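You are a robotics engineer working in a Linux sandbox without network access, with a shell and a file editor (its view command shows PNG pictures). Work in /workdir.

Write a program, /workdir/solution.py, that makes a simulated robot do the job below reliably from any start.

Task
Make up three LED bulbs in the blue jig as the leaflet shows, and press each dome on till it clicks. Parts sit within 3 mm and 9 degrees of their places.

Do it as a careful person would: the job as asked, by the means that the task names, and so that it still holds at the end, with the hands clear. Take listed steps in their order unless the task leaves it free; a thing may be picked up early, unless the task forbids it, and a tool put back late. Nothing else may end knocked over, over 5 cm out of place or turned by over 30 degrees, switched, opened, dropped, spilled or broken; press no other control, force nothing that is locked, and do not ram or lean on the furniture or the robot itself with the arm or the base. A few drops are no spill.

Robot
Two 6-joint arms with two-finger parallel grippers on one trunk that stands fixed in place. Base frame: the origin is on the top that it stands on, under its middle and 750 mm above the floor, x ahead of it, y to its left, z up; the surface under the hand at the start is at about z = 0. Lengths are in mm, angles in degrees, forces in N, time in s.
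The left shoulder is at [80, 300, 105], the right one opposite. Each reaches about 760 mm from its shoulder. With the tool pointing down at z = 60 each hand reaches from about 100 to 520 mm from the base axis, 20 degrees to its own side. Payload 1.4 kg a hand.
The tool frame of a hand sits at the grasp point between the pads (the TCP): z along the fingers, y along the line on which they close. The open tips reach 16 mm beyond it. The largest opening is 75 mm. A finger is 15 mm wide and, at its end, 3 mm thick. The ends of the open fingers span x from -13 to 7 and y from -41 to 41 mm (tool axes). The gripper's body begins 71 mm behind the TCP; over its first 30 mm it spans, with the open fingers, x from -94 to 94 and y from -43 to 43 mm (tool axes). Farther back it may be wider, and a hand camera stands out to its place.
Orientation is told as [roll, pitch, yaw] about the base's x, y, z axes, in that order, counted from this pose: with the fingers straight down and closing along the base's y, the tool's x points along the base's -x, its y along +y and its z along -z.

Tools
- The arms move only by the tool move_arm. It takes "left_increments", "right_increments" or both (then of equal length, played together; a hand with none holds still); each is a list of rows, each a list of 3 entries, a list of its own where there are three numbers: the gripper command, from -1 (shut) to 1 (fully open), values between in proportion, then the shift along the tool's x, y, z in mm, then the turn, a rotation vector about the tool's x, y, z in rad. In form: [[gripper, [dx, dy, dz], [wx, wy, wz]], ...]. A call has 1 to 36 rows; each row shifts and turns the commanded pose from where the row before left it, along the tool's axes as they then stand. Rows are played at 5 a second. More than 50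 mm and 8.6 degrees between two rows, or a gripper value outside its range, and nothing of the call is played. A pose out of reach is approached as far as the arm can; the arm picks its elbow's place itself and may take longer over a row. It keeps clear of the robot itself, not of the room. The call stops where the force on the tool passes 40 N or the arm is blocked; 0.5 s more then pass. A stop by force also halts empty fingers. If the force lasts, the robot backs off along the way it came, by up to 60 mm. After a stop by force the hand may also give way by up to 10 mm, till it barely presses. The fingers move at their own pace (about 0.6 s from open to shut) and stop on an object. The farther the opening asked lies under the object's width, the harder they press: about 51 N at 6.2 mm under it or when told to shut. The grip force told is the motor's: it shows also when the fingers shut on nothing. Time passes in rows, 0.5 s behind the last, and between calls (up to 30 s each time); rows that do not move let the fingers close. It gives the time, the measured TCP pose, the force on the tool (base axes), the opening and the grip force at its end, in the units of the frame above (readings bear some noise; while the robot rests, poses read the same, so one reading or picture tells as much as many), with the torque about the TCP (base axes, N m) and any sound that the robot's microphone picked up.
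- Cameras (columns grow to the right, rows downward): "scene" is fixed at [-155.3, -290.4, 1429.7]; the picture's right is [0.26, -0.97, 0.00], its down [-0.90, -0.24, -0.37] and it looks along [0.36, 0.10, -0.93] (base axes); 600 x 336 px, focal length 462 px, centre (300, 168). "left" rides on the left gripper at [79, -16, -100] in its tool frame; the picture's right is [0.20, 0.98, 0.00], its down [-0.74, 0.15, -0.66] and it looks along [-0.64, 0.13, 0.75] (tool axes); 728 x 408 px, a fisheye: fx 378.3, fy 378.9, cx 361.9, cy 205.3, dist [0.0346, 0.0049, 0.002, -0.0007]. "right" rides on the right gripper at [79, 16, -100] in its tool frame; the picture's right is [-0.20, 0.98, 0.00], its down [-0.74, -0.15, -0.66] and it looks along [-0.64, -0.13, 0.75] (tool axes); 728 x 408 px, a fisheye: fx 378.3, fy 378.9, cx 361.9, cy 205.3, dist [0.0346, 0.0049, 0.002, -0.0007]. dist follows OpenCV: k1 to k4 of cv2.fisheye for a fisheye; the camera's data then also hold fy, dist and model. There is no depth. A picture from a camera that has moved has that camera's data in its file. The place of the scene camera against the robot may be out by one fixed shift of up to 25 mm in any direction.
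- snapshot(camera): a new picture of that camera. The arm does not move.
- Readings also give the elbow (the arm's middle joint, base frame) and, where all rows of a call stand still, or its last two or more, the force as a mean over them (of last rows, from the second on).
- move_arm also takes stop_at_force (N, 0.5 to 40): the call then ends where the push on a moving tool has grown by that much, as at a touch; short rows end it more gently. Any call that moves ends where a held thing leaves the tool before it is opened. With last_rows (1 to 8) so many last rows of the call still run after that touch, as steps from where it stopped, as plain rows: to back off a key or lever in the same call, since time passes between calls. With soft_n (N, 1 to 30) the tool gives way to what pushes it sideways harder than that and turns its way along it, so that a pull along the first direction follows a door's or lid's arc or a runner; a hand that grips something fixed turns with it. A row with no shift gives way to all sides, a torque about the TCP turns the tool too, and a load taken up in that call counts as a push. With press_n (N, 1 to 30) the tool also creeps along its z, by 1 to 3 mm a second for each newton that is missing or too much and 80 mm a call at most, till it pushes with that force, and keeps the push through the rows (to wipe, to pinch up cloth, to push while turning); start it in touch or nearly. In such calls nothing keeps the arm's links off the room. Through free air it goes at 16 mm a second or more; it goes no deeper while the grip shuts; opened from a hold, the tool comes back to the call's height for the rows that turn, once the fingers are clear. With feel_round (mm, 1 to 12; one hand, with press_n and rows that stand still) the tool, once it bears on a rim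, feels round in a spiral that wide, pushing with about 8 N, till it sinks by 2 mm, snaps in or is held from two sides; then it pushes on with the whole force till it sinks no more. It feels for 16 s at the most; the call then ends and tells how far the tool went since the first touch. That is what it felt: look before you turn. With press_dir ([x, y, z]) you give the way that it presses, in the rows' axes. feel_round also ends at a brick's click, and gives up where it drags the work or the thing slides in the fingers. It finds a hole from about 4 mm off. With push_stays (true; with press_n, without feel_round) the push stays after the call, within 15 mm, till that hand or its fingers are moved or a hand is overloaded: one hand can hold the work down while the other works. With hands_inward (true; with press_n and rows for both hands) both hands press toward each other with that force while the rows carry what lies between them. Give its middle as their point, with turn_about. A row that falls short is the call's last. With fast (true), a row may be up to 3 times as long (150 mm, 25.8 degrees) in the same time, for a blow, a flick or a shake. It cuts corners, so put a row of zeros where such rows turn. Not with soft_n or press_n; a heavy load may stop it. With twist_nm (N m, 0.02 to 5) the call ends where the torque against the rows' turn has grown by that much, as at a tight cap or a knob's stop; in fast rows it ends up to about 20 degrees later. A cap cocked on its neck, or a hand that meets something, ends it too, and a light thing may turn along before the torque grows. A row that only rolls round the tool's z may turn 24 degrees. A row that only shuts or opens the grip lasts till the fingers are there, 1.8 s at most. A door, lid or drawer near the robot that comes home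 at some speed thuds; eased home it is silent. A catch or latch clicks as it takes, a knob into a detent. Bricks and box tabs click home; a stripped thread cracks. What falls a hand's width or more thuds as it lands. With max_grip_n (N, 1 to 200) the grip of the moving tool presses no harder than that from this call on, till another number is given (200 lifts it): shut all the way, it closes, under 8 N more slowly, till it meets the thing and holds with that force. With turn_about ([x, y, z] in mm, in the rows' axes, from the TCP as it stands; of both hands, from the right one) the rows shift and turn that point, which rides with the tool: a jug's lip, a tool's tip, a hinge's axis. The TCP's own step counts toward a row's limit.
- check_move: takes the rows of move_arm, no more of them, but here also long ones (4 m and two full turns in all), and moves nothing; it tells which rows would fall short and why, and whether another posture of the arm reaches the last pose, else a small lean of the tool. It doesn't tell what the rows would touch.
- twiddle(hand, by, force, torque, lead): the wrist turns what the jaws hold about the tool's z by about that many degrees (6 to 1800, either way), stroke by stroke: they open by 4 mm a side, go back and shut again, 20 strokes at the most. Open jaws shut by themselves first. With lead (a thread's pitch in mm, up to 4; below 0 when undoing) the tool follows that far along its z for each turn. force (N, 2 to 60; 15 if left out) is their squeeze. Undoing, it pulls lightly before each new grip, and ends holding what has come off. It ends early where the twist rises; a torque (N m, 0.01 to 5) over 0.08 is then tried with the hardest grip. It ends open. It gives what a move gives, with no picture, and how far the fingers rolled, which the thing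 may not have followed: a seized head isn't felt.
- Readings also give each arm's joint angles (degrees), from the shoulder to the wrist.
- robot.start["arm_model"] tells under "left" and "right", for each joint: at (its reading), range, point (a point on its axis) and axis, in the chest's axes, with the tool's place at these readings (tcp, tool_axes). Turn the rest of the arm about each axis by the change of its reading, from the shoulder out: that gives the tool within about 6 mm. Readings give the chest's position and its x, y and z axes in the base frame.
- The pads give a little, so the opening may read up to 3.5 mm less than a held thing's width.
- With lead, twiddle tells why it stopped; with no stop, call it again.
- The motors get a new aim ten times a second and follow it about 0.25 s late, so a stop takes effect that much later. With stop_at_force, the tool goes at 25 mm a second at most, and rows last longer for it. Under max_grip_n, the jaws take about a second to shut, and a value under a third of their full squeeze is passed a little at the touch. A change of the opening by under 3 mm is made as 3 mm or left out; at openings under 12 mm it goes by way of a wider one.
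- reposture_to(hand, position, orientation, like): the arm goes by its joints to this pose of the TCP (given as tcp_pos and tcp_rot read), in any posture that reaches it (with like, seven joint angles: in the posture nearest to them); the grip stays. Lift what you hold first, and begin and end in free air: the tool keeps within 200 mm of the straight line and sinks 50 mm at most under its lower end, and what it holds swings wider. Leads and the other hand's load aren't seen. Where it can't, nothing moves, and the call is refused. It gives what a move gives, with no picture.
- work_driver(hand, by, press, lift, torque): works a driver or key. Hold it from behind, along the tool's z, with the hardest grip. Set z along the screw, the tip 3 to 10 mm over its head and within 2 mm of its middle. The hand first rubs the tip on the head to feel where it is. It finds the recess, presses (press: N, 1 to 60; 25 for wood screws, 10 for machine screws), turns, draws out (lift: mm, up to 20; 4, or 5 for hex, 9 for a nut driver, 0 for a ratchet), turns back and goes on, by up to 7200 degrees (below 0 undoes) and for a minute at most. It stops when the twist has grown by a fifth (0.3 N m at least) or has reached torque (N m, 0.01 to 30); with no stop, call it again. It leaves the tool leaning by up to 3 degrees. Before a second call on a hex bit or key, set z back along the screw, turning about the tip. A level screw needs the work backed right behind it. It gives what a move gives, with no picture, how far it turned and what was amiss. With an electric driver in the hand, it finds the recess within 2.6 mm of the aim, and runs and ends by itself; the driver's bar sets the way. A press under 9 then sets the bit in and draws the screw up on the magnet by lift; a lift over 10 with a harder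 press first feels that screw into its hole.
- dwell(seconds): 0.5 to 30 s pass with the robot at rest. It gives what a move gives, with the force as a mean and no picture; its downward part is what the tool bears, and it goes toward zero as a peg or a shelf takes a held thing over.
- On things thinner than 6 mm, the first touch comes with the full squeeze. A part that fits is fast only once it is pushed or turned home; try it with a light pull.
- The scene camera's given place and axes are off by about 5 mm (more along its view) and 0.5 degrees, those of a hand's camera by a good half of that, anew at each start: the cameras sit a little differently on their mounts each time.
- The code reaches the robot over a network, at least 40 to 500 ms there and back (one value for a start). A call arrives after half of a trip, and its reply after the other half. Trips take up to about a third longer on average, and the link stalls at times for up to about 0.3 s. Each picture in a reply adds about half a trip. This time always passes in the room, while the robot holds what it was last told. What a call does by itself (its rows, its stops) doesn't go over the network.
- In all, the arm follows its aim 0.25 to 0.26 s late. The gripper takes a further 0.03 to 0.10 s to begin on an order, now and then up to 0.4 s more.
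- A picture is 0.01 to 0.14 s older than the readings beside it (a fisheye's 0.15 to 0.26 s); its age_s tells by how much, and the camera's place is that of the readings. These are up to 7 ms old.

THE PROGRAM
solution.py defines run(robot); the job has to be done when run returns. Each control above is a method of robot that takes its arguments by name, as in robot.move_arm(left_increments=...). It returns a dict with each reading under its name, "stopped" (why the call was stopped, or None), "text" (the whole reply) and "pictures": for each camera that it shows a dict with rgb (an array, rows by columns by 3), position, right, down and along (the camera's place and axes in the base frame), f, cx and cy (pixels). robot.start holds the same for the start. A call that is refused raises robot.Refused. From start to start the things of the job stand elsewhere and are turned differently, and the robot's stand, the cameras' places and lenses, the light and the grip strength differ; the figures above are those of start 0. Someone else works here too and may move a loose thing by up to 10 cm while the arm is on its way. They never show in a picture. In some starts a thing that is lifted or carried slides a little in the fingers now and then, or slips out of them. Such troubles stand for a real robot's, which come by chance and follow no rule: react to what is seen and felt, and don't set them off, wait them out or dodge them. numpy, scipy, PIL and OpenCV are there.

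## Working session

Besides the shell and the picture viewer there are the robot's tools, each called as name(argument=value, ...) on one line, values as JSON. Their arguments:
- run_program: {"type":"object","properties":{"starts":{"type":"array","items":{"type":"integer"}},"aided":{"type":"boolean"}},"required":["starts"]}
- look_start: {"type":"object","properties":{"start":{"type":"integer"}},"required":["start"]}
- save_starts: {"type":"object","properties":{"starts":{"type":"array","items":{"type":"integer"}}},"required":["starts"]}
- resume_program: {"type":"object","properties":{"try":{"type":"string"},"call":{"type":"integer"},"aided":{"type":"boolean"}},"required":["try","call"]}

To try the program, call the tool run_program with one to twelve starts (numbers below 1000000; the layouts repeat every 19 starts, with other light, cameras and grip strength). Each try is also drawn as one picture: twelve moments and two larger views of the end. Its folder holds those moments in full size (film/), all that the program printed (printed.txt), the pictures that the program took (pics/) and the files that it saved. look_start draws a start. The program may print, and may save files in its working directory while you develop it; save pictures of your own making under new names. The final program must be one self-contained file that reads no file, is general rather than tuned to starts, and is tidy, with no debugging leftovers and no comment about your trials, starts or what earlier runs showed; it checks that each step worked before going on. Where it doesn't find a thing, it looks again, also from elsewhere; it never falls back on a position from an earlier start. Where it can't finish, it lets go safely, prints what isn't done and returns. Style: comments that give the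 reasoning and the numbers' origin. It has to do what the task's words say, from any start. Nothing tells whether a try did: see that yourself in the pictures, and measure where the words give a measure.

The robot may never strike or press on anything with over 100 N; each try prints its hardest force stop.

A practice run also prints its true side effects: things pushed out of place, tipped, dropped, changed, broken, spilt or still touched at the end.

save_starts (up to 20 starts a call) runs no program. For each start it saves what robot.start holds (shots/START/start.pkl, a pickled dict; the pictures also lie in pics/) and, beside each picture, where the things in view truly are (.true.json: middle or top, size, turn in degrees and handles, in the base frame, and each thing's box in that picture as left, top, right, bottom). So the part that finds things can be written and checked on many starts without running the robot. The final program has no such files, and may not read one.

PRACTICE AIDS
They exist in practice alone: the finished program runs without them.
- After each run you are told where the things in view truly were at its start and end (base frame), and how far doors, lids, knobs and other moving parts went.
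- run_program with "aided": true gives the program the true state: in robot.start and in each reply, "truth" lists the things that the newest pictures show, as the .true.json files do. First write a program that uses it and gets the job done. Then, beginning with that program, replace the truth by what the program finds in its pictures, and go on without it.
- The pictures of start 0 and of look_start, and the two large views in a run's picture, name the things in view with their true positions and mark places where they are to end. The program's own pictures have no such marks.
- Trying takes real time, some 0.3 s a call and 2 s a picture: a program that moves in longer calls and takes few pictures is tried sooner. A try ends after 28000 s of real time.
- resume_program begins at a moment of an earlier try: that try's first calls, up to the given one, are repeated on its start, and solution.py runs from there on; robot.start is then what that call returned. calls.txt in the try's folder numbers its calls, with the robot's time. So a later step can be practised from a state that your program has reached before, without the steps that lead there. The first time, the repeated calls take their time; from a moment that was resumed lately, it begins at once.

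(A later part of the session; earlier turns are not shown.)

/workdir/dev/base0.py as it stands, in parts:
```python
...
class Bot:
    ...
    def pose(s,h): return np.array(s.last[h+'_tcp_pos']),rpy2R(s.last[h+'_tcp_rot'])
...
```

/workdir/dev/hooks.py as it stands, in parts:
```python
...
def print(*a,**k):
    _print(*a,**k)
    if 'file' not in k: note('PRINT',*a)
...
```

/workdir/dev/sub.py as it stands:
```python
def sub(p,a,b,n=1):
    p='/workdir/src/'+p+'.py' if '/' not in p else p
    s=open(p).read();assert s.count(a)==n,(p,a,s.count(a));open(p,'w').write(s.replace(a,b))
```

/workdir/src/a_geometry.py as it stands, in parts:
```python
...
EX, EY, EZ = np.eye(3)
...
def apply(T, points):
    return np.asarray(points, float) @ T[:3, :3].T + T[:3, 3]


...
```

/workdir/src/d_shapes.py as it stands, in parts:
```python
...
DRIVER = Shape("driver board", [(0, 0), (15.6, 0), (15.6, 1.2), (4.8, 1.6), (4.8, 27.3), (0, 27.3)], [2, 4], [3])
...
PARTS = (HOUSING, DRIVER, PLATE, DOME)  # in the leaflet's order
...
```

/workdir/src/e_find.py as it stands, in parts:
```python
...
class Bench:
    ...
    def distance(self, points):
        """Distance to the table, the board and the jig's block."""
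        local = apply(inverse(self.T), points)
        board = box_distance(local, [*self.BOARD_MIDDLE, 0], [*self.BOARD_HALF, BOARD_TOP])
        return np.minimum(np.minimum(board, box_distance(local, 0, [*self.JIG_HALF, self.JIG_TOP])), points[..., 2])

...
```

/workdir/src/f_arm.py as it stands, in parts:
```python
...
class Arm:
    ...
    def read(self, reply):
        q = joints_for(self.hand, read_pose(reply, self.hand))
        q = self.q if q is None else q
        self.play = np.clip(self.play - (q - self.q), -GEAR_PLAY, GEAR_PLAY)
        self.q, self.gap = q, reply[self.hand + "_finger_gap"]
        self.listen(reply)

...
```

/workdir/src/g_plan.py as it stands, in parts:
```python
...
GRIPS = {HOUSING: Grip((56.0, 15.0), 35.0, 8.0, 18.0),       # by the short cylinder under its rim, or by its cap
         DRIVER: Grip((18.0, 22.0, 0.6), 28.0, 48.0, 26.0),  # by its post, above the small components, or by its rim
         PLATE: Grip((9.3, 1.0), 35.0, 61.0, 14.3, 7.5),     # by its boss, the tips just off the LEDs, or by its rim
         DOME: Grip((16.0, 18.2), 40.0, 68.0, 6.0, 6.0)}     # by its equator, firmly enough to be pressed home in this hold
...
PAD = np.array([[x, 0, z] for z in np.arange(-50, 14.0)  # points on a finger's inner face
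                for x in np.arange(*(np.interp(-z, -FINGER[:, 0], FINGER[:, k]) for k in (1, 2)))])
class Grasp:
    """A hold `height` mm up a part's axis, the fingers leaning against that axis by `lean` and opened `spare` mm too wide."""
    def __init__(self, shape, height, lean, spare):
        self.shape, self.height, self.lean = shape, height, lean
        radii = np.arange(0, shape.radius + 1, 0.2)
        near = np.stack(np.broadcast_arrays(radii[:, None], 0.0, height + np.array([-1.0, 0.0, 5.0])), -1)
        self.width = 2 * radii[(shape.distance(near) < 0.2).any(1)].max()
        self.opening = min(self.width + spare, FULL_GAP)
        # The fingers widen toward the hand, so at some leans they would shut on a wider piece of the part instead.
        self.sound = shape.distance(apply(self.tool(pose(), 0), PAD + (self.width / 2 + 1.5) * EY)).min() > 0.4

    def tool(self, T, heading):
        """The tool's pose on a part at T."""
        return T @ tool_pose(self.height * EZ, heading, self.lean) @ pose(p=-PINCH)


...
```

```bash
cd /workdir; cat src/d_shapes.py src/e_find.py; cat dev/build.sh; cat dev/t60.py
```

```text
# ------------------------------------------------------------------ shapes

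class Shape:
    """A turned part. Its outline runs from the axis at the bottom round the outside to the axis at the top."""

    CELL = 0.25  # mm per cell of the table of distances
    MARGIN = 80  # mm round the part that the table covers

    def __init__(self, name, outline, rings, walls, ball=None):
        """`rings` are the corners that show as edges, `walls` the sides that show in silhouette, `ball` (height, radius)."""
        self.name, self.outline, self.rings, self.walls, self.ball = name, np.array(outline, float), rings, walls, ball
        self.radius, self.height = self.outline.max(0)
        if ball:
            self.radius, self.height = ball[1], sum(ball)
        extent = np.array([self.height + 2 * self.MARGIN, self.radius + self.MARGIN])
        cells = np.zeros((extent / self.CELL).astype(int), np.uint8)
        cv2.fillPoly(cells, [np.round((self.outline + [0, self.MARGIN]) / self.CELL).astype(np.int32)], 1)
        if ball:
            cv2.circle(cells, (0, round((ball[0] + self.MARGIN) / self.CELL)), round(ball[1] / self.CELL), 1, -1)
            cells[:round(self.MARGIN / self.CELL)] = 0
        outside, inside = (cv2.distanceTransform(side, cv2.DIST_L2, cv2.DIST_MASK_PRECISE) for side in (1 - cells, cells))
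        self.table = self.CELL * (outside - inside)
        corners = [*self.outline[1:-1], *((self.outline[1:-2] + self.outline[2:-1]) / 2)]
        if ball:
            corners += [(ball[1] * np.cos(a), ball[0] + ball[1] * np.sin(a)) for a in (0, 0.5, 1, 1.5)]
        self.skin = np.array([r * level(a) + z * EZ for r, z in corners for a in range(0, 360, 30)])

    def distance(self, local):
        """Signed distance to the surface, and at least MARGIN where it is more."""
        row = np.clip((local[..., 2] + self.MARGIN) / self.CELL + 0.5, 0, self.table.shape[0] - 1)
        column = np.minimum(np.hypot(local[..., 0], local[..., 1]) / self.CELL + 0.5, self.table.shape[1] - 1)
        return self.table[row.astype(int), column.astype(int)]

    def hides(self, points, eye):
        """Which points the part hides from the eye (both in its own frame)."""
        rays = unit(eye - points)
        nearest = np.sum(([0, 0, self.height / 2] - points) * rays, -1)
        half = np.hypot(self.radius, self.height / 2)
        along = np.maximum(nearest[:, None] + np.arange(-half, half, 1.5), 1.0)
        return (self.distance(points[:, None] + along[..., None] * rays[:, None]) < -0.45).any(1)

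    def contour(self, eye, spacing):
        """Points and tangents of the edges that the eye sees (in the part's frame), about `spacing` mm apart."""
        points, tangents = [], []

        def circle(centre, radius, R=np.eye(3)):
            a = np.linspace(0, 2 * np.pi, max(int(2 * np.pi * radius / spacing), 12), endpoint=False)
            points.append(centre + radius * np.c_[np.cos(a), np.sin(a), 0 * a] @ R.T)
            tangents.append(np.c_[-np.sin(a), np.cos(a), 0 * a] @ R.T)

        for r, z in self.outline[self.rings]:
            circle(z * EZ, r)
        for k in self.walls:
            (r0, z0), (r1, z1) = self.outline[k:k + 2]
            cos = (r0 + (r1 - r0) / (z1 - z0) * (eye[2] - z0)) / (np.hypot(eye[0], eye[1]) + 1e-9)
            for side in (1, -1) if abs(cos) < 1 else ():
                out = level(bearing(eye) + side * np.degrees(np.arccos(cos)))
                a, b = r0 * out + z0 * EZ, r1 * out + z1 * EZ
                points.append(np.linspace(a, b, int(np.linalg.norm(b - a) / spacing) + 3)[1:-1])
                tangents.append(np.tile(unit(b - a), (len(points[-1]), 1)))
        if self.ball:
            sight = eye - self.ball[0] * EZ
            sine = min(self.ball[1] / np.linalg.norm(sight), 0.99)
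            circle(self.ball[0] * EZ + sight * sine ** 2, self.ball[1] * np.sqrt(1 - sine ** 2), between(EZ, unit(sight)))
        points, tangents = np.vstack(points), np.vstack(tangents)
        seen = ~self.hides(points, eye) & (self.distance(points) < 0.6)
        return points[seen], tangents[seen]


# Outlines as (radius, height) in mm, measured from close pictures of the parts.
HOUSING = Shape("housing", [(0, 0), (10.8, 1), (10.9, 24), (13.3, 24), (27.7, 57), (27.7, 66), (26.5, 66), (26, 60.5),
                            (23.4, 60.6), (22.5, 53), (18.6, 53), (16.2, 39.5), (0, 39)],
                [1, 3, 5, 6, 8, 9, 10, 11], [1, 3, 4])
DRIVER = Shape("driver board", [(0, 0), (15.6, 0), (15.6, 1.2), (4.8, 1.6), (4.8, 27.3), (0, 27.3)], [2, 4], [3])
PLATE = Shape("lamp plate", [(0, 0), (22, 0), (22, 1.4), (8.9, 1.8), (9, 11.7), (5.5, 11.9), (5.5, 0.5), (0, 0.5)],
              [2, 4, 5], [3])
DOME = Shape("dome", [(0, 0), (25, 0), (25, 3.8), (0, 3.8)], [1], [], ball=(18.2, 28.4))
HOLDER = Shape("holder", [(0, 0), (21.8, 0), (21.9, 7.5), (16.4, 8.3), (16.4, 26), (14, 26), (11.4, 24.5), (11.5, 8), (0, 8)],
               [1, 2, 3, 4, 6], [1, 3])
CUP = Shape("cup", [(0, 0), (19, 0), (19, 25), (14, 25), (14, 0.5), (0, 0.5)], [2, 3], [1])
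PEDESTAL = Shape("pedestal", [(0, 0), (13, 0), (13, 8), (0, 8)], [2], [1])
PARTS = (HOUSING, DRIVER, PLATE, DOME)  # in the leaflet's order


class Thing:
    """A shape at a pose; once it has been found, also how surely, and the views that show it there."""

    def __init__(self, shape, T):
        self.shape, self.T, self.sure, self.views = shape, T, 0.0, []

    @property
    def axis(self):
        return self.T[:3, 2]

    @property
    def tilt(self):
        return angle(self.axis, EZ)

    @property
    def middle(self):
        return self.at(self.shape.height / 2)

    def at(self, height):
        return self.T[:3, 3] + height * self.axis

    def distance(self, points):
        return self.shape.distance(apply(inverse(self.T), points))

    def hides(self, points, eye):
        back = inverse(self.T)
        return self.shape.hides(apply(back, points), apply(back, eye))

    def contour(self, view, pixels_apart=4.0):
        spacing = pixels_apart * np.linalg.norm(self.middle - view.eye) / view.focal[0]
        points, tangents = self.shape.contour(apply(inverse(self.T), view.eye), spacing)
        return apply(self.T, points), tangents @ self.T[:3, :3].T


# ------------------------------------------------------------ edge fitting

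class Trace:
    """A thing's edges as one picture should show them."""

    def __init__(self, thing, view, others):
        points, tangents = thing.contour(view)
        uv = view.project(points)
        seen = view.inside(uv) & (sample(view.hand_mask(), uv) == 0)
        for other in others:
            if np.any(seen) and angle(other.middle - view.eye, thing.middle - view.eye) < 45:
                seen[seen] = ~other.hides(points[seen], view.eye)
        self.view, self.share, self.points, self.uv = view, np.mean(seen) if len(seen) else 0.0, points[seen], uv[seen]
        along = unit(view.project(self.points + 0.1 * tangents[seen]) - self.uv)
        self.across = np.c_[-along[:, 1], along[:, 0]]
        # How many pixels each edge moves across itself when the thing is nudged.
        shift = np.stack([np.sum((view.project(self.points + 0.1 * e) - self.uv) * self.across, 1) / 0.1 for e in np.eye(3)], 1)
        self.slopes = np.c_[shift, np.radians(np.cross(self.points - thing.middle, shift))]

    def strength(self, offsets):
        """Contrast of like-running edges at these pixel offsets across each edge, from 0 (none) toward 1."""
        steep = sample(self.view.steepness(), self.uv[:, None] + offsets[..., None] * self.across[:, None]).astype(float)
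        x, y = self.across.T
        contrast = np.sqrt(np.maximum(steep[..., 0] * (x * x - y * y)[:, None] + steep[..., 1] * (2 * x * y)[:, None], 0))
        return contrast / (contrast + 0.05 * (40 + steep[:, steep.shape[1] // 2, 2:]))

    def edges(self, reach):
        """Offset of the likeliest edge within `reach` pixels of each point, and its strength."""
        offsets = np.arange(-np.ceil(reach) - 1, np.ceil(reach) + 2)
        s = self.strength(offsets[None])
        peaks = np.where((s[:, 1:-1] >= s[:, :-2]) & (s[:, 1:-1] > s[:, 2:]), s[:, 1:-1], 0)
        k, n = np.argmax(peaks ** 2 * np.exp(-(offsets[1:-1] / reach) ** 2), 1), np.arange(len(s))
        a, b, c = (s[n, k + i] / (1 - s[n, k + i]) for i in range(3))
        return offsets[k + 1] + np.clip((a - c) / (2 * np.minimum(a - 2 * b + c, -1e-9)), -0.5, 0.5), peaks[n, k]


def traces(thing, views, others):
    found = [Trace(thing, view, others) for view in views if view.shows(thing.middle, -40)]
    return [trace for trace in found if len(trace.uv) >= 8]


def move_thing(thing, by):
    thing.T = shifted(turned(thing.T, rotation(np.radians(by[3:])), thing.middle), by[:3])


def fit(thing, views, freedom, others=(), reaches=(6, 4, 3, 2, 1.5), axes=np.eye(3)):
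    """Moves a thing onto its edges in these views. `freedom` is how far it may be off along (mm) and about (degrees) the axes."""
    both = np.kron(np.eye(2), axes)
    prior, moved = both @ np.diag(np.maximum(freedom, 1e-3) ** -2.0) @ both.T, np.zeros(6)
    for reach in reaches:
        found = traces(thing, views, others)
        if not found:
            return
        offsets, strength = np.hstack([trace.edges(reach) for trace in found])
        J, step = np.vstack([trace.slopes for trace in found]), np.zeros(6)
        for _ in range(4):
            weighted = J.T * strength ** 2 / ((reach / 3) ** 2 + (offsets - J @ step) ** 2)
            step = np.linalg.solve(weighted @ J + prior, weighted @ offsets - prior @ moved)
        move_thing(thing, step)
        moved += step


def support(thing, views, others=()):
    """For each view that shows enough of the thing: the share of its edges that the picture bears out."""
    shares = []
    for trace in traces(thing, views, others):
        if trace.share > 0.4:
            offsets, strength = trace.edges(2)
            borne = np.clip((strength - 0.25) / 0.25, 0, 1) * (abs(offsets) < 1.2)
            # Rings seen edge-on would fit any straight line, so edges of every direction have to show.
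            weights = (trace.across @ np.array([level(a)[:2] for a in range(0, 180, 20)]).T) ** 4 + 1e-6
            shares.append(min(borne.mean(), 0.25 + np.min(borne @ weights / weights.sum(0))))
    return shares


# ------------------------------------------------------------------- search

def grid(xs, ys, z=0.0):
    return np.stack(np.broadcast_arrays(np.asarray(xs, float)[:, None], np.asarray(ys, float)[None], z), -1).reshape(-1, 3)


def vote(views, colour, points, others=()):
    """For each set of points: the share of their sightings from near by in which they have that colour."""
    yes, count = np.zeros((2, *points.shape[:-1]))
    for view in views:
        uv = view.project(points)
        seen = view.inside(uv) & (np.linalg.norm(points - view.eye, axis=-1) < 400) & (sample(view.hand_mask(), uv) == 0)
        for other in others:
            seen[seen] = ~other.hides(points[seen], view.eye)
        if seen.any():
            yes += seen * sample(view.mask(colour), uv)
            count += seen
    return yes.sum(-1) / np.maximum(count.sum(-1), 0.6 * points.shape[-2])


def nearest_views(views, thing, count=6):
    def remoteness(view):
        return np.linalg.norm(view.eye - thing.middle) + 150 * sample(view.hand_mask(), view.project(thing.middle))

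    return sorted((view for view in views if view.shows(thing.middle, 0) and remoteness(view) < 450), key=remoteness)[:count]


def scan(shape, R, views, origins):
    """How well the pictures bear out the edges of a shape, turned by R, at each of these neighbouring origins."""
    thing = Thing(shape, pose(R, origins.mean(0)))
    total, weight = np.zeros(len(origins)), np.full(len(origins), 0.2)
    for view in nearest_views(views, thing, 4):
        points, tangents = thing.contour(view, 9.0)
        if len(points) < 8:
            continue
        along = view.project(points + 0.1 * tangents) - view.project(points)
        layer = np.round(np.arctan2(along[:, 0], -along[:, 1]) / (np.pi / 8)).astype(int) % 8
        uv = view.project(points + (origins - thing.T[:3, 3])[:, None])
        seen = view.inside(uv)
        u, v = np.moveaxis((uv / 2 + 0.5).astype(int) * seen[..., None], -1, 0)
        seen &= view.hand_mask()[2 * v, 2 * u] == 0
        total += np.mean(view.edge_map()[layer, v, u] * seen, 1) / 255
        weight += seen.mean(1)
    return total / weight


def guesses(shape, R, views, origins):
    """The best of these origins in each square of 48 mm, as (score, thing)."""
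    squares, found = origins[:, 0] // 48 * 1000 + origins[:, 1] // 48, []
    for square in np.unique(squares):
        members = origins[squares == square]
        scores = scan(shape, R, views, members)
        found.append((scores.max(), Thing(shape, pose(R, members[scores.argmax()]))))
    return found


def best_apart(scored, count):
    """The best things that differ from each other in place or lean."""
    kept = []
    for score, thing in sorted(scored, key=lambda pair: -pair[0]):
        if len(kept) < count and score > 0.25 and not any(
                np.linalg.norm(thing.middle - other.middle) < 14 and angle(thing.axis, other.axis) < 25 for other in kept):
            kept.append(thing)
    return kept


# ------------------------------------------------------------ the workplace

def box_distance(points, middle, half):
    d = abs(points - middle) - half
    return np.linalg.norm(np.maximum(d, 0), axis=-1) + np.minimum(d.max(-1), 0)


class Bench:
    """The board and what is fixed to it. Measures are in the jig's frame: x away from the robot, y to the left."""

    JIG_TOP, JIG_HALF, HOLDER_PITCH = 32.0, np.array([37.5, 140.0]), 95.0
    BOARD_MIDDLE, BOARD_HALF = np.array([45.0, 0.0]), np.array([155.0, 440.0])

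    def __init__(self, holders):
        left, middle, right = (holder.T[:3, 3] * [1, 1, 0] for holder in holders)
        self.T = pose(turn(EZ, bearing(left - right) - 90), (left + middle + right) / 3)
        self.holders = holders
        self.pedestals = [Thing(PEDESTAL, self.T @ pose(p=[-10, y, BOARD_TOP])) for y in (-210, -285, -360)]
        self.cups = [Thing(CUP, self.T @ pose(p=[-10, y, BOARD_TOP])) for y in (215, 290, 365)]
        self.stands = self.pedestals + self.cups

    def off_board(self, points):
        """How far points lie outside the board's outline; below zero inside."""
        return box_distance(apply(inverse(self.T), points)[..., :2], self.BOARD_MIDDLE, self.BOARD_HALF)

    def ground(self, points):
        """Height of what a thing would stand on at these places."""
        z = np.where(self.off_board(points) < 0, BOARD_TOP, 0.0)
        z[box_distance(apply(inverse(self.T), points)[..., :2], 0, self.JIG_HALF) < 0] = self.JIG_TOP
        for pedestal in self.pedestals:
            z[np.linalg.norm(points[..., :2] - pedestal.T[:2, 3], axis=-1) < PEDESTAL.radius] = BOARD_TOP + PEDESTAL.height
        return z

    def distance(self, points):
        """Distance to the table, the board and the jig's block."""
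        local = apply(inverse(self.T), points)
        board = box_distance(local, [*self.BOARD_MIDDLE, 0], [*self.BOARD_HALF, BOARD_TOP])
        return np.minimum(np.minimum(board, box_distance(local, 0, [*self.JIG_HALF, self.JIG_TOP])), points[..., 2])

    def bounds(self, points, wall_spare=0.0):
        """Distance to where the hands must not go: the leaflet behind the board, and the wall beyond its left end."""
        x, y, z = np.moveaxis(apply(inverse(self.T), points), -1, 0)
        # The leaflet (420 wide, up to 50 off the middle) stands 10 mm behind the board and leans back by 27 degrees.
        leaflet = np.maximum((208 - x) * np.cos(np.radians(25)) + z * np.sin(np.radians(25)), abs(y) - 270)
        return np.minimum(leaflet, self.BOARD_HALF[1] + 190 - wall_spare - y)  # the wall is 195 mm from the board

    def places(self):
        """Where a loose part may be: the board, and round it as far as a part may be moved and roll, every 4 mm."""
        places = apply(self.T, grid(np.arange(-240, 260, 4), np.arange(-600, 630, 4)))
        return places[self.bounds(places) > 5]


def find_bench(views):
    """The jig: three holders in a row, with blue between them. None if the views don't show that."""
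    within_reach = grid(np.arange(150, 500, 4), np.arange(-420, 420, 4), Bench.JIG_TOP)
    holders = best_apart(guesses(HOLDER, np.eye(3), views, within_reach), 9)
    for holder in holders:
        fit(holder, nearest_views(views, holder), [5, 5, 0, 0, 0, 0], reaches=(8, 6, 4, 3, 2, 1.5))
    for row in combinations(sorted(holders, key=lambda holder: -holder.T[1, 3]), 3):
        a, b, c = (holder.T[:3, 3] for holder in row)
        if (np.linalg.norm(a + c - 2 * b) < 5 and abs(np.linalg.norm(a - c) - 2 * Bench.HOLDER_PITCH) < 5
                and vote(views, blue_mask, np.array([a + b, b + c]) / 2) > 0.2):
            return Bench(list(row))
    return None


# ---------------------------------------------------------- finding the parts

# Each part's colour, and a ring on it (radius, height) that shows this colour from most sides.
LOOKS = {HOUSING: (pale_mask, 18.0, 50.0), DRIVER: (green_mask, 13.5, 1.4),
         PLATE: (pale_mask, 12.0, 2.0), DOME: (pale_mask, 15.0, 20.0)}
# Degrees by which a part can lean at rest: standing, lying (on two corners of its outline; a dome only if propped), upside down.
RESTS = {HOUSING: (0, 74, 180), DRIVER: (0, 113, 180), PLATE: (0, 180), DOME: (0, 90, 180)}
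BORNE_OUT = 0.5  # true parts get 0.6 to 0.9 of their edges borne out, chance patterns under 0.4


def lowest(shape, R):
    """How far below its origin a part reaches when turned by R."""
    depth = np.max(shape.outline[:, 0] * np.hypot(R[0, 2], R[1, 2]) - shape.outline[:, 1] * R[2, 2])
    return max(depth, shape.ball[1] - shape.ball[0] * R[2, 2]) if shape.ball and R[2, 2] < 0.5 else depth


def colour_share(shape, R, views, origins, others=()):
    colour, radius, height = LOOKS[shape]
    ring = np.array([radius * level(a) + height * EZ for a in range(0, 360, 72)]) @ R.T
    return vote(views, colour, origins[..., None, :] + ring, others)


def edge_belief(thing, views, others):
    """How well edges bear out a thing, from 0 to 1; a single view counts for a little less."""
    shares = support(thing, views, others)
    # The housing's inner edges are white on white, so a third of them never show.
    return np.sum(shares) / (len(shares) + 0.15) * (1.3 if thing.shape is HOUSING else 1.0)


def belief(part, views, others):
    """How well edges and colour bear out a loose part."""
    coloured = colour_share(part.shape, part.T[:3, :3], views, part.T[:3, 3], others)
    return edge_belief(part, views, others) * min(1.0, coloured / 0.35)


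def seated_belief(part, views, others):
    """The same in a housing, which hides the usual colours. A plate's rim looks like the bare step, so its LEDs must show."""
    leds = apply(part.T, [17.5 * level(a) + 2 * EZ for a in range(0, 360, 7)])
    return edge_belief(part, views, others) * (min(1.0, vote(views, yellow_mask, leds) / 0.1) if part.shape is PLATE else 1.0)


def search(shape, views, bench, places, known, tilt, give=2.5):
    """New parts that rest at these places with about that tilt, at most `give` mm into known things; the surest first."""
    for thing in known:
        if thing not in bench.stands:
            places = places[np.linalg.norm(places[:, :2] - thing.middle[:2], axis=1) > thing.shape.radius]
    turns = [turn(EZ, a) @ turn(EY, tilt) for a in (range(0, 360, 15) if tilt % 180 else [0])]
    height = LOOKS[shape][2]
    places = places * [1, 1, 0] + (bench.ground(places) + lowest(shape, turns[0]) + height * turns[0][2, 2])[:, None] * EZ
    places = places[colour_share(shape, turns[0], views, places - height * turns[0][:, 2]) > (0.1 if tilt else 0.25)]
    scored = [pair for R in turns for pair in guesses(shape, R, views, places - height * R[:, 2])]
    found = []
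    rated = [settle(thing, views, bench, known) for thing in best_apart(scored, 9)]
    for sure, thing in sorted(rated, key=lambda pair: -pair[0]):
        if sure > BORNE_OUT and not any(overlap(thing, other, give) for other in found + known):
            found.append(thing)
            thing.sure, thing.views = sure, list(views)
    return found


def settle(guess, views, bench, others):
    """Fits a guess; one that overhangs the board's edge may have tipped over it, so that is tried too."""
    tries, p = [guess], guess.T[:3, 3]
    if guess.tilt < 45 and abs(bench.off_board(p)) < guess.shape.outline[1, 0]:
        outward = unit([bench.off_board(p + e) - bench.off_board(p - e) for e in np.eye(3)])
        for degrees in (14, 24, 34):
            R = turn(np.cross(EZ, outward), degrees)
            tries.append(Thing(guess.shape, pose(R, guess.middle - guess.shape.height / 2 * R[:, 2])))
            tries[-1].T[2, 3] = lowest(guess.shape, R)
    near = nearest_views(views, guess)
    for thing in tries:
        fit(thing, near, [5, 5, 3, 8, 8, 8], others, reaches=(10, 8, 6, 4, 3, 2, 2))
    # A plate also fits its own rim upside down, but then with its boss deep in the board.
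    afloat = [bench.distance(apply(thing.T, thing.shape.skin)).min() > -5 for thing in tries]
    return max(((belief(thing, near, others) * ok, thing) for thing, ok in zip(tries, afloat)), key=lambda pair: pair[0])


def overlap(a, b, give):
    return min(b.distance(apply(a.T, a.shape.skin)).min(), a.distance(apply(b.T, b.shape.skin)).min()) < -give or (
        a.shape in PARTS and b.shape in PARTS and np.linalg.norm(a.middle - b.middle) < 0.8 * min(a.shape.radius, b.shape.radius))


def pin_bearing(housing, views, others):
    """Degrees from the housing's own x to its two bayonet pins, and by how much that beats any other direction."""
    angles = np.arange(0, 360, 3)
    pins = apply(housing.T, [11.7 * level(a) + 6.5 * EZ for a in angles])  # 2 mm studs on the cap
    ring = np.array([level(a)[:2] for a in range(0, 360, 30)])
    total = np.zeros(len(angles))
    for view in views:
        uv, distance = view.project(pins), np.linalg.norm(housing.at(0) - view.eye)
        seen = view.inside(uv, 8) & (sample(view.hand_mask(), uv) == 0) & (distance < 450)
        for thing in [housing] + others:
            if seen.any():
                seen[seen] = ~thing.hides(pins[seen], view.eye)
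        if seen.sum() > 10:
            # A pin mirrors the ceiling and the cap mirrors the wood, so it differs in blueness as well as in brightness.
            tones = np.log(cv2.GaussianBlur(view.rgb.astype(np.float32), (0, 0), 0.8) + 20)
            tones = tones @ np.float32([[0.33, 2], [0.34, 0], [0.33, -2]])
            unlike = sample(tones, uv)[:, None] - sample(tones, uv[:, None] + (1.2 + 2.4 * view.focal[0] / distance) * ring)
            # A spot differs from its surroundings on all sides; an edge does not.
            across = np.linalg.norm(unlike[:, :6] + unlike[:, 6:], axis=-1).min(1) / 2
            spot = np.minimum(across, 1.5 * np.linalg.norm(unlike, axis=-1).min(1))
            total += seen * (np.minimum(spot, 0.25) - np.median(spot[seen]))
    both = total.reshape(2, -1).sum(0)
    score = sum(np.roll(both, k) * np.exp(-k * k / 3) for k in range(-3, 4)) / 3.06  # smoothed over a pin's width
    best = angles[score.argmax()]
    return best, score.max() - score[abs(wrap(angles[:len(score)] - best, 180)) > 20].max()
#!/bin/bash
# build.sh: final file; build.sh dev: with hooks; build.sh RUN CALL: with hooks, resuming at a checkpoint
cd /workdir
if [ -z "$1" ]; then cat src/*.py | grep -v '^ *\(note\|checkpoint\)(' > solution.py
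else cat src/*.py dev/hooks.py > solution.py
  if [ -n "$2" ]; then echo "RESUME=('$1',$2)" >> solution.py; fi
  if [ -n "$3" ]; then cat $3 >> solution.py; fi
fi
python3 -c "import ast;ast.parse(open('/workdir/solution.py').read())"; wc -l solution.py
exec(open('/workdir/dev/lib.py').read())
for h in (18, 22):
    for lean in range(-110, 140, 10):
        g = Grasp(DRIVER, h, lean, 18)
        P = apply(g.tool(pose(), 0), PAD)
        # how far the pad's outline stays from the board and the small components, seen along the closing line
        far = np.concatenate([apply(g.tool(pose(), 0), PAD + y * EY) for y in np.arange(8, 16, 1.0)])
        print(h, lean, g.sound, 'margin %.1f' % DRIVER.distance(far[far[:, 2] < 14]).min() if (far[:, 2] < 14).any() else '')
```

```bash
cd /workdir; dev/build.sh dev; cat dev/lib.py | head -30; cat > dev/t61.py <<'E'
exec(open('/workdir/dev/lib.py').read())
for shape in PARTS:
  for h in GRIPS[shape].heights:
    rows = {}
    for sh in (0, 2, 3, 4):
        s = ''
        for lean in range(-160, 170, 10):
            g = Grasp(shape, h, lean, 18)
            ok = shape.distance(apply(g.tool(pose(), 0), PAD + (g.width / 2 + 1.5) * EY) - sh * EZ).min() > 0.4
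            s += ('#' if ok else '.') if lean else ('0' if ok else 'o')
        print('%-13s h %5.1f shift %d' % (shape.name, h, sh), s)
E
python3 dev/t61.py
```

```text
1982 solution.py
import glob,pickle,sys,time
for _f in sorted(glob.glob('/workdir/src/*.py')): exec(compile(open(_f).read(),_f,'exec'))
note=lambda *a:print(*a);checkpoint=lambda j:None
np.set_printoptions(precision=2,suppress=True,linewidth=200)
PLAY=np.array([.15,.02,.03,.04,.04,.04])
def load(path,names=None):
    import re,os
    L=pickle.load(open(path,'rb'));st=pickle.load(open('/workdir/shots/%d/start.pkl'%int(re.search(r'start(\d+)',path).group(1)),'rb'))
    cal={h:Calibration(h,st) for h in HANDS};V=[];prev={}
    for e in L:
        h=e['cam'];q=(joints_for(h,read_pose(e['read'],h))+joints_for(h,camera_pose(e['pic'])@inverse(cal[h].given_mount)))/2
        q0,p0=prev.get(h,(q,0));p=np.clip(p0-(q-q0),-PLAY,PLAY);prev[h]=(q,p)
        if names and e['name'] not in names: continue
        v=View(e['pic'],cal[h],q+p,e['read'][h+'_finger_gap']);v.name=e['name'];v.truth=e['truth'];V.append(v)
    return V,cal
def loadcal(run,names=None):
    V,cal=load(f'/workdir/runs/{run}/log.pkl');c,N=pickle.load(open(f'/workdir/runs/{run}/cal.pkl','rb'))
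    for h in HANDS: cal[h].set(c[h])
    for v,n in zip(V,N): v.nudge=n;v.place()
    return [v for v in V if not names or v.name in names],cal
def alltruth(V):
    out={}
    for v in V:
        for t in v.truth or []: out[(t['name'],tuple(t['centre']))]=t
    return list(out.values())
def mosaic(V,z=12,f=lambda v:v.rgb,res=1.):
    xs,ys=np.meshgrid(np.arange(600,100,-res),np.arange(560,-720,-res),indexing='ij');G=np.stack([xs,ys,0*xs+z],-1);S=[]
    for v in V:
        uv=v.project(G);im=sample(f(v).astype(np.float32),uv);ok=v.inside(uv)&(np.linalg.norm(G-v.eye,axis=-1)<400)&(sample(v.rgb,uv).max(-1)>70);im[~ok]=np.nan;S.append(im)
    import warnings;warnings.simplefilter('ignore')
housing       h  56.0 shift 0 ################0################
housing       h  56.0 shift 2 ################0################
housing       h  56.0 shift 3 ################0################
housing       h  56.0 shift 4 ################0################
housing       h  15.0 shift 0 ##########......o...........#####
housing       h  15.0 shift 2 ###########.....o..........######
housing       h  15.0 shift 3 ###########.....o.........#######
housing       h  15.0 shift 4 ############....o.........#######
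driver board  h  18.0 shift 0 .........#######0###########.....
driver board  h  18.0 shift 2 .........#######0###########.....
driver board  h  18.0 shift 3 .........#######0###########.....
driver board  h  18.0 shift 4 ..........######0###########.....
driver board  h  22.0 shift 0 ........########0############....
driver board  h  22.0 shift 2 ........########0############....
driver board  h  22.0 shift 3 ........########0############....
driver board  h  22.0 shift 4 .........#######0###########.....
driver board  h   0.6 shift 0 ################0################
driver board  h   0.6 shift 2 ################0################
driver board  h   0.6 shift 3 ################0################
driver board  h   0.6 shift 4 ################0################
lamp plate    h   9.3 shift 0 ...........#####0#########.......
lamp plate    h   9.3 shift 2 ...............#0#...............
lamp plate    h   9.3 shift 3 ................0................
lamp plate    h   9.3 shift 4 ................o................
lamp plate    h   1.0 shift 0 ################0################
lamp plate    h   1.0 shift 2 ################0################
lamp plate    h   1.0 shift 3 ################0################
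lamp plate    h   1.0 shift 4 ################0################
dome          h  16.0 shift 0 ################0################
dome          h  16.0 shift 2 ################0################
dome          h  16.0 shift 3 ################0################
dome          h  16.0 shift 4 ################0################
dome          h  18.2 shift 0 ################0################
dome          h  18.2 shift 2 ################0################
dome          h  18.2 shift 3 ################0################
dome          h  18.2 shift 4 ################0################
```

```bash
cd /workdir; python3 - <<'E'
exec(open('dev/sub.py').read())
sub('g_plan', """        # The fingers widen toward the hand, so at some leans they would shut on a wider piece of the part instead.
        self.sound = shape.distance(apply(self.tool(pose(), 0), PAD + (self.width / 2 + 1.5) * EY)).min() > 0.4
""", """        # The fingers widen toward the hand, so at some leans they would shut on a wider piece of the part instead.
        # The driver's outline leaves out the small components on its board, for which 4 mm more are allowed.
        pad = apply(self.tool(pose(), 0), PAD + (self.width / 2 + 1.5) * EY)
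        self.sound = shape.distance(pad - 4 * (shape is DRIVER) * EZ).min() > 0.4
""")
E
dev/build.sh dev
```

```text
1984 solution.py
```

run_program(starts=[62,51,108,73,110,70,69], aided=true)

```text
start 62: the program ran to its end; ended at 882 s after 414 calls; force stops 0; side effects: none; picture: runs/051_start62/film.png
truly, at the start (base frame, mm): bulb housing middle [229.0, 103.0, 45.0], turned 122.0 degrees; green driver board middle [432.0, -8.0, 26.0], turned 177.0 degrees; yellow-dotted lamp plate middle [304.0, -300.0, 26.0], turned -90.0 degrees; bulb housing middle [398.0, 394.0, 20.0], turned 23.0 degrees; green driver board middle [495.0, 142.0, 26.0], turned -178.0 degrees; yellow-dotted lamp plate middle [304.0, -375.0, 26.0], turned -90.0 degrees; bulb housing middle [261.0, 334.0, 45.0], turned 179.0 degrees; green driver board middle [339.0, 273.0, 26.0], turned 139.0 degrees; yellow-dotted lamp plate middle [304.0, -450.0, 26.0], turned -90.0 degrees; opal dome middle [437.0, -206.0, 35.0], turned -43.0 degrees; opal dome middle [288.0, -546.0, 30.0], turned -177.0 degrees; opal dome middle [430.0, -380.0, 35.0], turned -29.0 degrees; bulb job board middle [359.0, -90.0, 19.0], turned -90.0 degrees; blue bulb jig middle [314.0, -90.0, 35.0], turned -90.0 degrees; bulb leaflet middle [625.0, -43.0, 133.0], turned -90.0 degrees
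truly, at the end (base frame, mm): bulb housing middle [314.0, -185.0, 73.0], turned 90.0 degrees; green driver board middle [314.0, -185.0, 94.0], turned 133.0 degrees; yellow-dotted lamp plate middle [315.0, 5.0, 99.0], turned -45.0 degrees; bulb housing middle [314.0, -90.0, 73.0], turned -89.0 degrees; green driver board middle [314.0, -90.0, 94.0], turned 138.0 degrees; yellow-dotted lamp plate middle [314.0, -90.0, 99.0], turned -24.0 degrees; bulb housing middle [314.0, 5.0, 73.0], turned 90.0 degrees; green driver board middle [315.0, 5.0, 94.0], turned 62.0 degrees; yellow-dotted lamp plate middle [315.0, -185.0, 99.0], turned -38.0 degrees; opal dome middle [314.0, -185.0, 123.0], turned -57.0 degrees; opal dome middle [314.0, 5.0, 123.0], turned -71.0 degrees; opal dome middle [314.0, -90.0, 123.0], turned 32.0 degrees; blue bulb jig middle [314.0, -90.0, 35.0], turned -90.0 degrees; bulb job board middle [359.0, -90.0, 19.0], turned -90.0 degrees
Setback: stopped in row 6 (left hand): the held thing left the tool; the commanded pose is now the measured one

start 51: the program ran to its end; ended at 1046 s after 400 calls; force stops 0; side effects: none; picture: runs/051_start51/film.png
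truly, at the start (base frame, mm): bulb housing middle [392.0, 87.0, 45.0], turned 99.0 degrees; green driver board middle [444.0, -162.0, 26.0], turned -61.0 degrees; yellow-dotted lamp plate middle [304.0, -400.0, 26.0], turned -90.0 degrees; bulb housing middle [478.0, 119.0, 45.0], turned 169.0 degrees; yellow-dotted lamp plate middle [304.0, -475.0, 26.0], turned -90.0 degrees; bulb housing middle [278.0, 133.0, 45.0], turned 75.0 degrees; green driver board middle [461.0, 203.0, 26.0], turned -145.0 degrees; yellow-dotted lamp plate middle [304.0, -550.0, 26.0], turned -90.0 degrees; opal dome middle [409.0, -251.0, 35.0], turned -52.0 degrees; opal dome middle [350.0, -627.0, 35.0], turned 175.0 degrees; opal dome middle [489.0, -531.0, 35.0], turned 111.0 degrees; bulb job board middle [359.0, -190.0, 19.0], turned -90.0 degrees; blue bulb jig middle [314.0, -190.0, 35.0], turned -90.0 degrees; bulb leaflet middle [628.0, -158.0, 133.0], turned -90.0 degrees
truly, at the end (base frame, mm): bulb housing middle [314.0, -190.0, 73.0], turned 94.0 degrees; green driver board middle [314.0, -285.0, 94.0], turned -119.0 degrees; bulb housing middle [314.0, -285.0, 73.0], turned 94.0 degrees; green driver board middle [314.0, -190.0, 94.0], turned -135.0 degrees; bulb housing middle [314.0, -95.0, 73.0], turned 89.0 degrees; green driver board middle [315.0, -95.0, 94.0], turned 169.0 degrees; opal dome middle [314.0, -95.0, 123.0], turned 53.0 degrees; opal dome middle [314.0, -285.0, 123.0], turned -140.0 degrees; opal dome middle [314.0, -190.0, 123.0], turned 156.0 degrees; blue bulb jig middle [314.0, -190.0, 35.0], turned -90.0 degrees; bulb job board middle [359.0, -190.0, 19.0], turned -90.0 degrees; bulb leaflet middle [628.0, -158.0, 133.0], turned -90.0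 degrees
truly, parts that move: mailer left front ear turns from 90 (shut) to 0 (open) degrees: -0 at the start, -0 to -0 on the way, -0 at the end; mailer right front ear turns from 90 (shut) to 0 (open) degrees: -0 at the start, -0 to -0 on the way, -0 at the end

start 108: the program ran to its end; ended at 875 s after 406 calls; force stops 0; side effects: none; picture: runs/051_start108/film.png
truly, at the start (base frame, mm): bulb housing middle [392.0, 87.0, 45.0], turned 99.0 degrees; green driver board middle [444.0, -162.0, 26.0], turned -61.0 degrees; yellow-dotted lamp plate middle [304.0, -400.0, 26.0], turned -90.0 degrees; bulb housing middle [478.0, 119.0, 45.0], turned 169.0 degrees; yellow-dotted lamp plate middle [304.0, -475.0, 26.0], turned -90.0 degrees; bulb housing middle [278.0, 133.0, 45.0], turned 75.0 degrees; green driver board middle [461.0, 203.0, 26.0], turned -145.0 degrees; yellow-dotted lamp plate middle [304.0, -550.0, 26.0], turned -90.0 degrees; opal dome middle [409.0, -251.0, 35.0], turned -52.0 degrees; opal dome middle [350.0, -627.0, 35.0], turned 175.0 degrees; opal dome middle [489.0, -531.0, 35.0], turned 111.0 degrees; bulb job board middle [359.0, -190.0, 19.0], turned -90.0 degrees; blue bulb jig middle [314.0, -190.0, 35.0], turned -90.0 degrees; bulb leaflet middle [628.0, -158.0, 133.0], turned -90.0 degrees
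truly, at the end (base frame, mm): bulb housing middle [314.0, -190.0, 73.0], turned 93.0 degrees; green driver board middle [314.0, -190.0, 94.0], turned -85.0 degrees; bulb housing middle [314.0, -285.0, 73.0], turned 89.0 degrees; green driver board middle [314.0, -285.0, 94.0], turned 160.0 degrees; bulb housing middle [314.0, -95.0, 73.0], turned 89.0 degrees; green driver board middle [315.0, -95.0, 94.0], turned 167.0 degrees; opal dome middle [314.0, -95.0, 123.0], turned -43.0 degrees; opal dome middle [314.0, -285.0, 123.0], turned -125.0 degrees; opal dome middle [314.0, -190.0, 123.0], turned 156.0 degrees; blue bulb jig middle [314.0, -190.0, 35.0], turned -90.0 degrees; bulb job board middle [359.0, -190.0, 19.0], turned -90.0 degrees; bulb leaflet middle [628.0, -158.0, 133.0], turned -90.0 degrees
Setback: the dome is not where it was

start 73: the program ran to its end; ended at 987 s after 414 calls; force stops 0; side effects: none; picture: runs/051_start73/film.png
truly, at the start (base frame, mm): bulb housing middle [215.0, 110.0, 45.0], turned 116.0 degrees; green driver board middle [454.0, -183.0, 26.0], turned -174.0 degrees; yellow-dotted lamp plate middle [304.0, -400.0, 26.0], turned -90.0 degrees; bulb housing middle [226.0, 283.0, 20.0], turned -166.0 degrees; green driver board middle [374.0, 218.0, 26.0], turned 180.0 degrees; yellow-dotted lamp plate middle [304.0, -475.0, 26.0], turned -90.0 degrees; bulb housing middle [210.0, -7.0, 45.0], turned -40.0 degrees; green driver board middle [485.0, 139.0, 26.0], turned 163.0 degrees; yellow-dotted lamp plate middle [304.0, -550.0, 26.0], turned -90.0 degrees; opal dome middle [456.0, -312.0, 35.0], turned -169.0 degrees; opal dome middle [212.0, -306.0, 35.0], turned 75.0 degrees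; opal dome middle [211.0, -439.0, 35.0], turned 167.0 degrees; bulb job board middle [359.0, -190.0, 19.0], turned -90.0 degrees; blue bulb jig middle [314.0, -190.0, 35.0], turned -90.0 degrees; bulb leaflet middle [626.0, -234.0, 133.0], turned -89.0 degrees
truly, at the end (base frame, mm): bulb housing middle [314.0, -95.0, 73.0], turned 93.0 degrees; green driver board middle [314.0, -285.0, 94.0], turned 140.0 degrees; bulb housing middle [314.0, -285.0, 73.0], turned -88.0 degrees; green driver board middle [315.0, -95.0, 94.0], turned 142.0 degrees; bulb housing middle [314.0, -190.0, 73.0], turned -89.0 degrees; green driver board middle [315.0, -190.0, 94.0], turned 138.0 degrees; opal dome middle [314.0, -95.0, 123.0], turned -170.0 degrees; opal dome middle [314.0, -190.0, 123.0], turned 58.0 degrees; opal dome middle [314.0, -285.0, 123.0], turned -119.0 degrees; blue bulb jig middle [314.0, -190.0, 35.0], turned -90.0 degrees; bulb job board middle [359.0, -190.0, 19.0], turned -90.0 degrees; bulb leaflet middle [626.0, -234.0, 133.0], turned -89.0 degrees
Setback: the housing is not where it was
Setback: the driver board is not where it was

start 110: the program ran to its end; ended at 797 s after 367 calls; force stops 0; side effects: none; picture: runs/051_start110/film.png
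truly, at the start (base frame, mm): bulb housing middle [286.0, 382.0, 19.0], turned 169.0 degrees; green driver board middle [472.0, 71.0, 26.0], turned -78.0 degrees; yellow-dotted lamp plate middle [304.0, -300.0, 26.0], turned -90.0 degrees; bulb housing middle [325.0, 251.0, 45.0], turned 159.0 degrees; green driver board middle [264.0, 186.0, 26.0], turned -175.0 degrees; yellow-dotted lamp plate middle [304.0, -375.0, 26.0], turned -90.0 degrees; bulb housing middle [408.0, 340.0, 45.0], turned -98.0 degrees; green driver board middle [489.0, 186.0, 26.0], turned -94.0 degrees; yellow-dotted lamp plate middle [304.0, -450.0, 26.0], turned -90.0 degrees; opal dome middle [457.0, -312.0, 35.0], turned 38.0 degrees; opal dome middle [235.0, -331.0, 35.0], turned -105.0 degrees; opal dome middle [482.0, -421.0, 35.0], turned 161.0 degrees; bulb job board middle [359.0, -90.0, 19.0], turned -90.0 degrees; blue bulb jig middle [314.0, -90.0, 35.0], turned -90.0 degrees; bulb leaflet middle [628.0, -49.0, 133.0], turned -92.0 degrees
truly, at the end (base frame, mm): bulb housing middle [314.0, -185.0, 73.0], turned -92.0 degrees; green driver board middle [315.0, -185.0, 94.0], turned -108.0 degrees; yellow-dotted lamp plate middle [315.0, -90.0, 99.0], turned -44.0 degrees; bulb housing middle [314.0, -90.0, 73.0], turned 94.0 degrees; green driver board middle [314.0, 5.0, 94.0], turned 125.0 degrees; yellow-dotted lamp plate middle [315.0, -185.0, 99.0], turned -40.0 degrees; bulb housing middle [314.0, 5.0, 73.0], turned -86.0 degrees; green driver board middle [315.0, -89.0, 94.0], turned -137.0 degrees; yellow-dotted lamp plate middle [314.0, 5.0, 99.0], turned -16.0 degrees; opal dome middle [314.0, -90.0, 123.0], turned 82.0 degrees; opal dome middle [314.0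, -185.0, 123.0], turned -31.0 degrees; opal dome middle [314.0, 5.0, 123.0], turned -140.0 degrees; blue bulb jig middle [314.0, -90.0, 35.0], turned -90.0 degrees; bulb job board middle [359.0, -90.0, 19.0], turned -90.0 degrees

start 70: the program ran to its end; ended at 1031 s after 424 calls; force stops 0; side effects: none; picture: runs/051_start70/film.png
truly, at the start (base frame, mm): bulb housing middle [392.0, 87.0, 45.0], turned 99.0 degrees; green driver board middle [444.0, -162.0, 26.0], turned -61.0 degrees; yellow-dotted lamp plate middle [304.0, -400.0, 26.0], turned -90.0 degrees; bulb housing middle [478.0, 119.0, 45.0], turned 169.0 degrees; green driver board middle [177.0, 152.0, 9.0], turned 122.0 degrees; yellow-dotted lamp plate middle [304.0, -475.0, 26.0], turned -90.0 degrees; bulb housing middle [278.0, 133.0, 45.0], turned 75.0 degrees; green driver board middle [461.0, 203.0, 26.0], turned -145.0 degrees; yellow-dotted lamp plate middle [304.0, -550.0, 26.0], turned -90.0 degrees; opal dome middle [409.0, -251.0, 35.0], turned -52.0 degrees; opal dome middle [350.0, -627.0, 35.0], turned 175.0 degrees; opal dome middle [489.0, -531.0, 35.0], turned 111.0 degrees; bulb job board middle [359.0, -190.0, 19.0], turned -90.0 degrees; blue bulb jig middle [314.0, -190.0, 35.0], turned -90.0 degrees; bulb leaflet middle [628.0, -158.0, 133.0], turned -90.0 degrees
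truly, at the end (base frame, mm): bulb housing middle [314.0, -190.0, 73.0], turned 93.0 degrees; green driver board middle [314.0, -190.0, 94.0], turned -106.0 degrees; bulb housing middle [314.0, -95.0, 73.0], turned 90.0 degrees; green driver board middle [314.0, -285.0, 94.0], turned 141.0 degrees; bulb housing middle [314.0, -285.0, 73.0], turned -93.0 degrees; green driver board middle [314.0, -95.0, 94.0], turned 167.0 degrees; opal dome middle [314.0, -95.0, 123.0], turned 53.0 degrees; opal dome middle [314.0, -285.0, 123.0], turned -140.0 degrees; opal dome middle [314.0, -190.0, 123.0], turned 156.0 degrees; blue bulb jig middle [314.0, -190.0, 35.0], turned -90.0 degrees; bulb job board middle [359.0, -190.0, 19.0], turned -90.0 degrees; bulb leaflet middle [628.0, -158.0, 133.0], turned -90.0 degrees
Setback: the housing is not where it was

start 69: the program ran to its end; ended at 893 s after 378 calls; force stops 0; side effects: none; picture: runs/051_start69/film.png
truly, at the start (base frame, mm): bulb housing middle [221.0, 170.0, 45.0], turned -162.0 degrees; green driver board middle [460.0, -93.0, 26.0], turned -80.0 degrees; yellow-dotted lamp plate middle [304.0, -400.0, 26.0], turned -90.0 degrees; bulb housing middle [205.0, -121.0, 45.0], turned 117.0 degrees; green driver board middle [395.0, 282.0, 9.0], turned -178.0 degrees; yellow-dotted lamp plate middle [304.0, -475.0, 26.0], turned -90.0 degrees; bulb housing middle [445.0, 110.0, 45.0], turned -150.0 degrees; green driver board middle [242.0, 45.0, 26.0], turned 68.0 degrees; yellow-dotted lamp plate middle [304.0, -550.0, 26.0], turned -90.0 degrees; opal dome middle [463.0, -242.0, 35.0], turned -149.0 degrees; opal dome middle [408.0, -423.0, 35.0], turned -168.0 degrees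; opal dome middle [467.0, -536.0, 35.0], turned -133.0 degrees; bulb job board middle [359.0, -190.0, 19.0], turned -90.0 degrees; blue bulb jig middle [314.0, -190.0, 35.0], turned -90.0 degrees; bulb leaflet middle [621.0, -190.0, 133.0], turned -90.0 degrees
truly, at the end (base frame, mm): bulb housing middle [314.0, -285.0, 73.0], turned 91.0 degrees; green driver board middle [314.0, -190.0, 94.0], turned -122.0 degrees; bulb housing middle [314.0, -190.0, 73.0], turned 88.0 degrees; green driver board middle [315.0, -285.0, 94.0], turned -39.0 degrees; bulb housing middle [314.0, -95.0, 73.0], turned -90.0 degrees; green driver board middle [315.0, -95.0, 94.0], turned 57.0 degrees; opal dome middle [314.0, -285.0, 123.0], turned 152.0 degrees; opal dome middle [314.0, -95.0, 123.0], turned -106.0 degrees; opal dome middle [314.0, -190.0, 123.0], turned -72.0 degrees; blue bulb jig middle [314.0, -190.0, 35.0], turned -90.0 degrees; bulb job board middle [359.0, -190.0, 19.0], turned -90.0 degrees; bulb leaflet middle [621.0, -190.0, 133.0], turned -90.0 degrees
```

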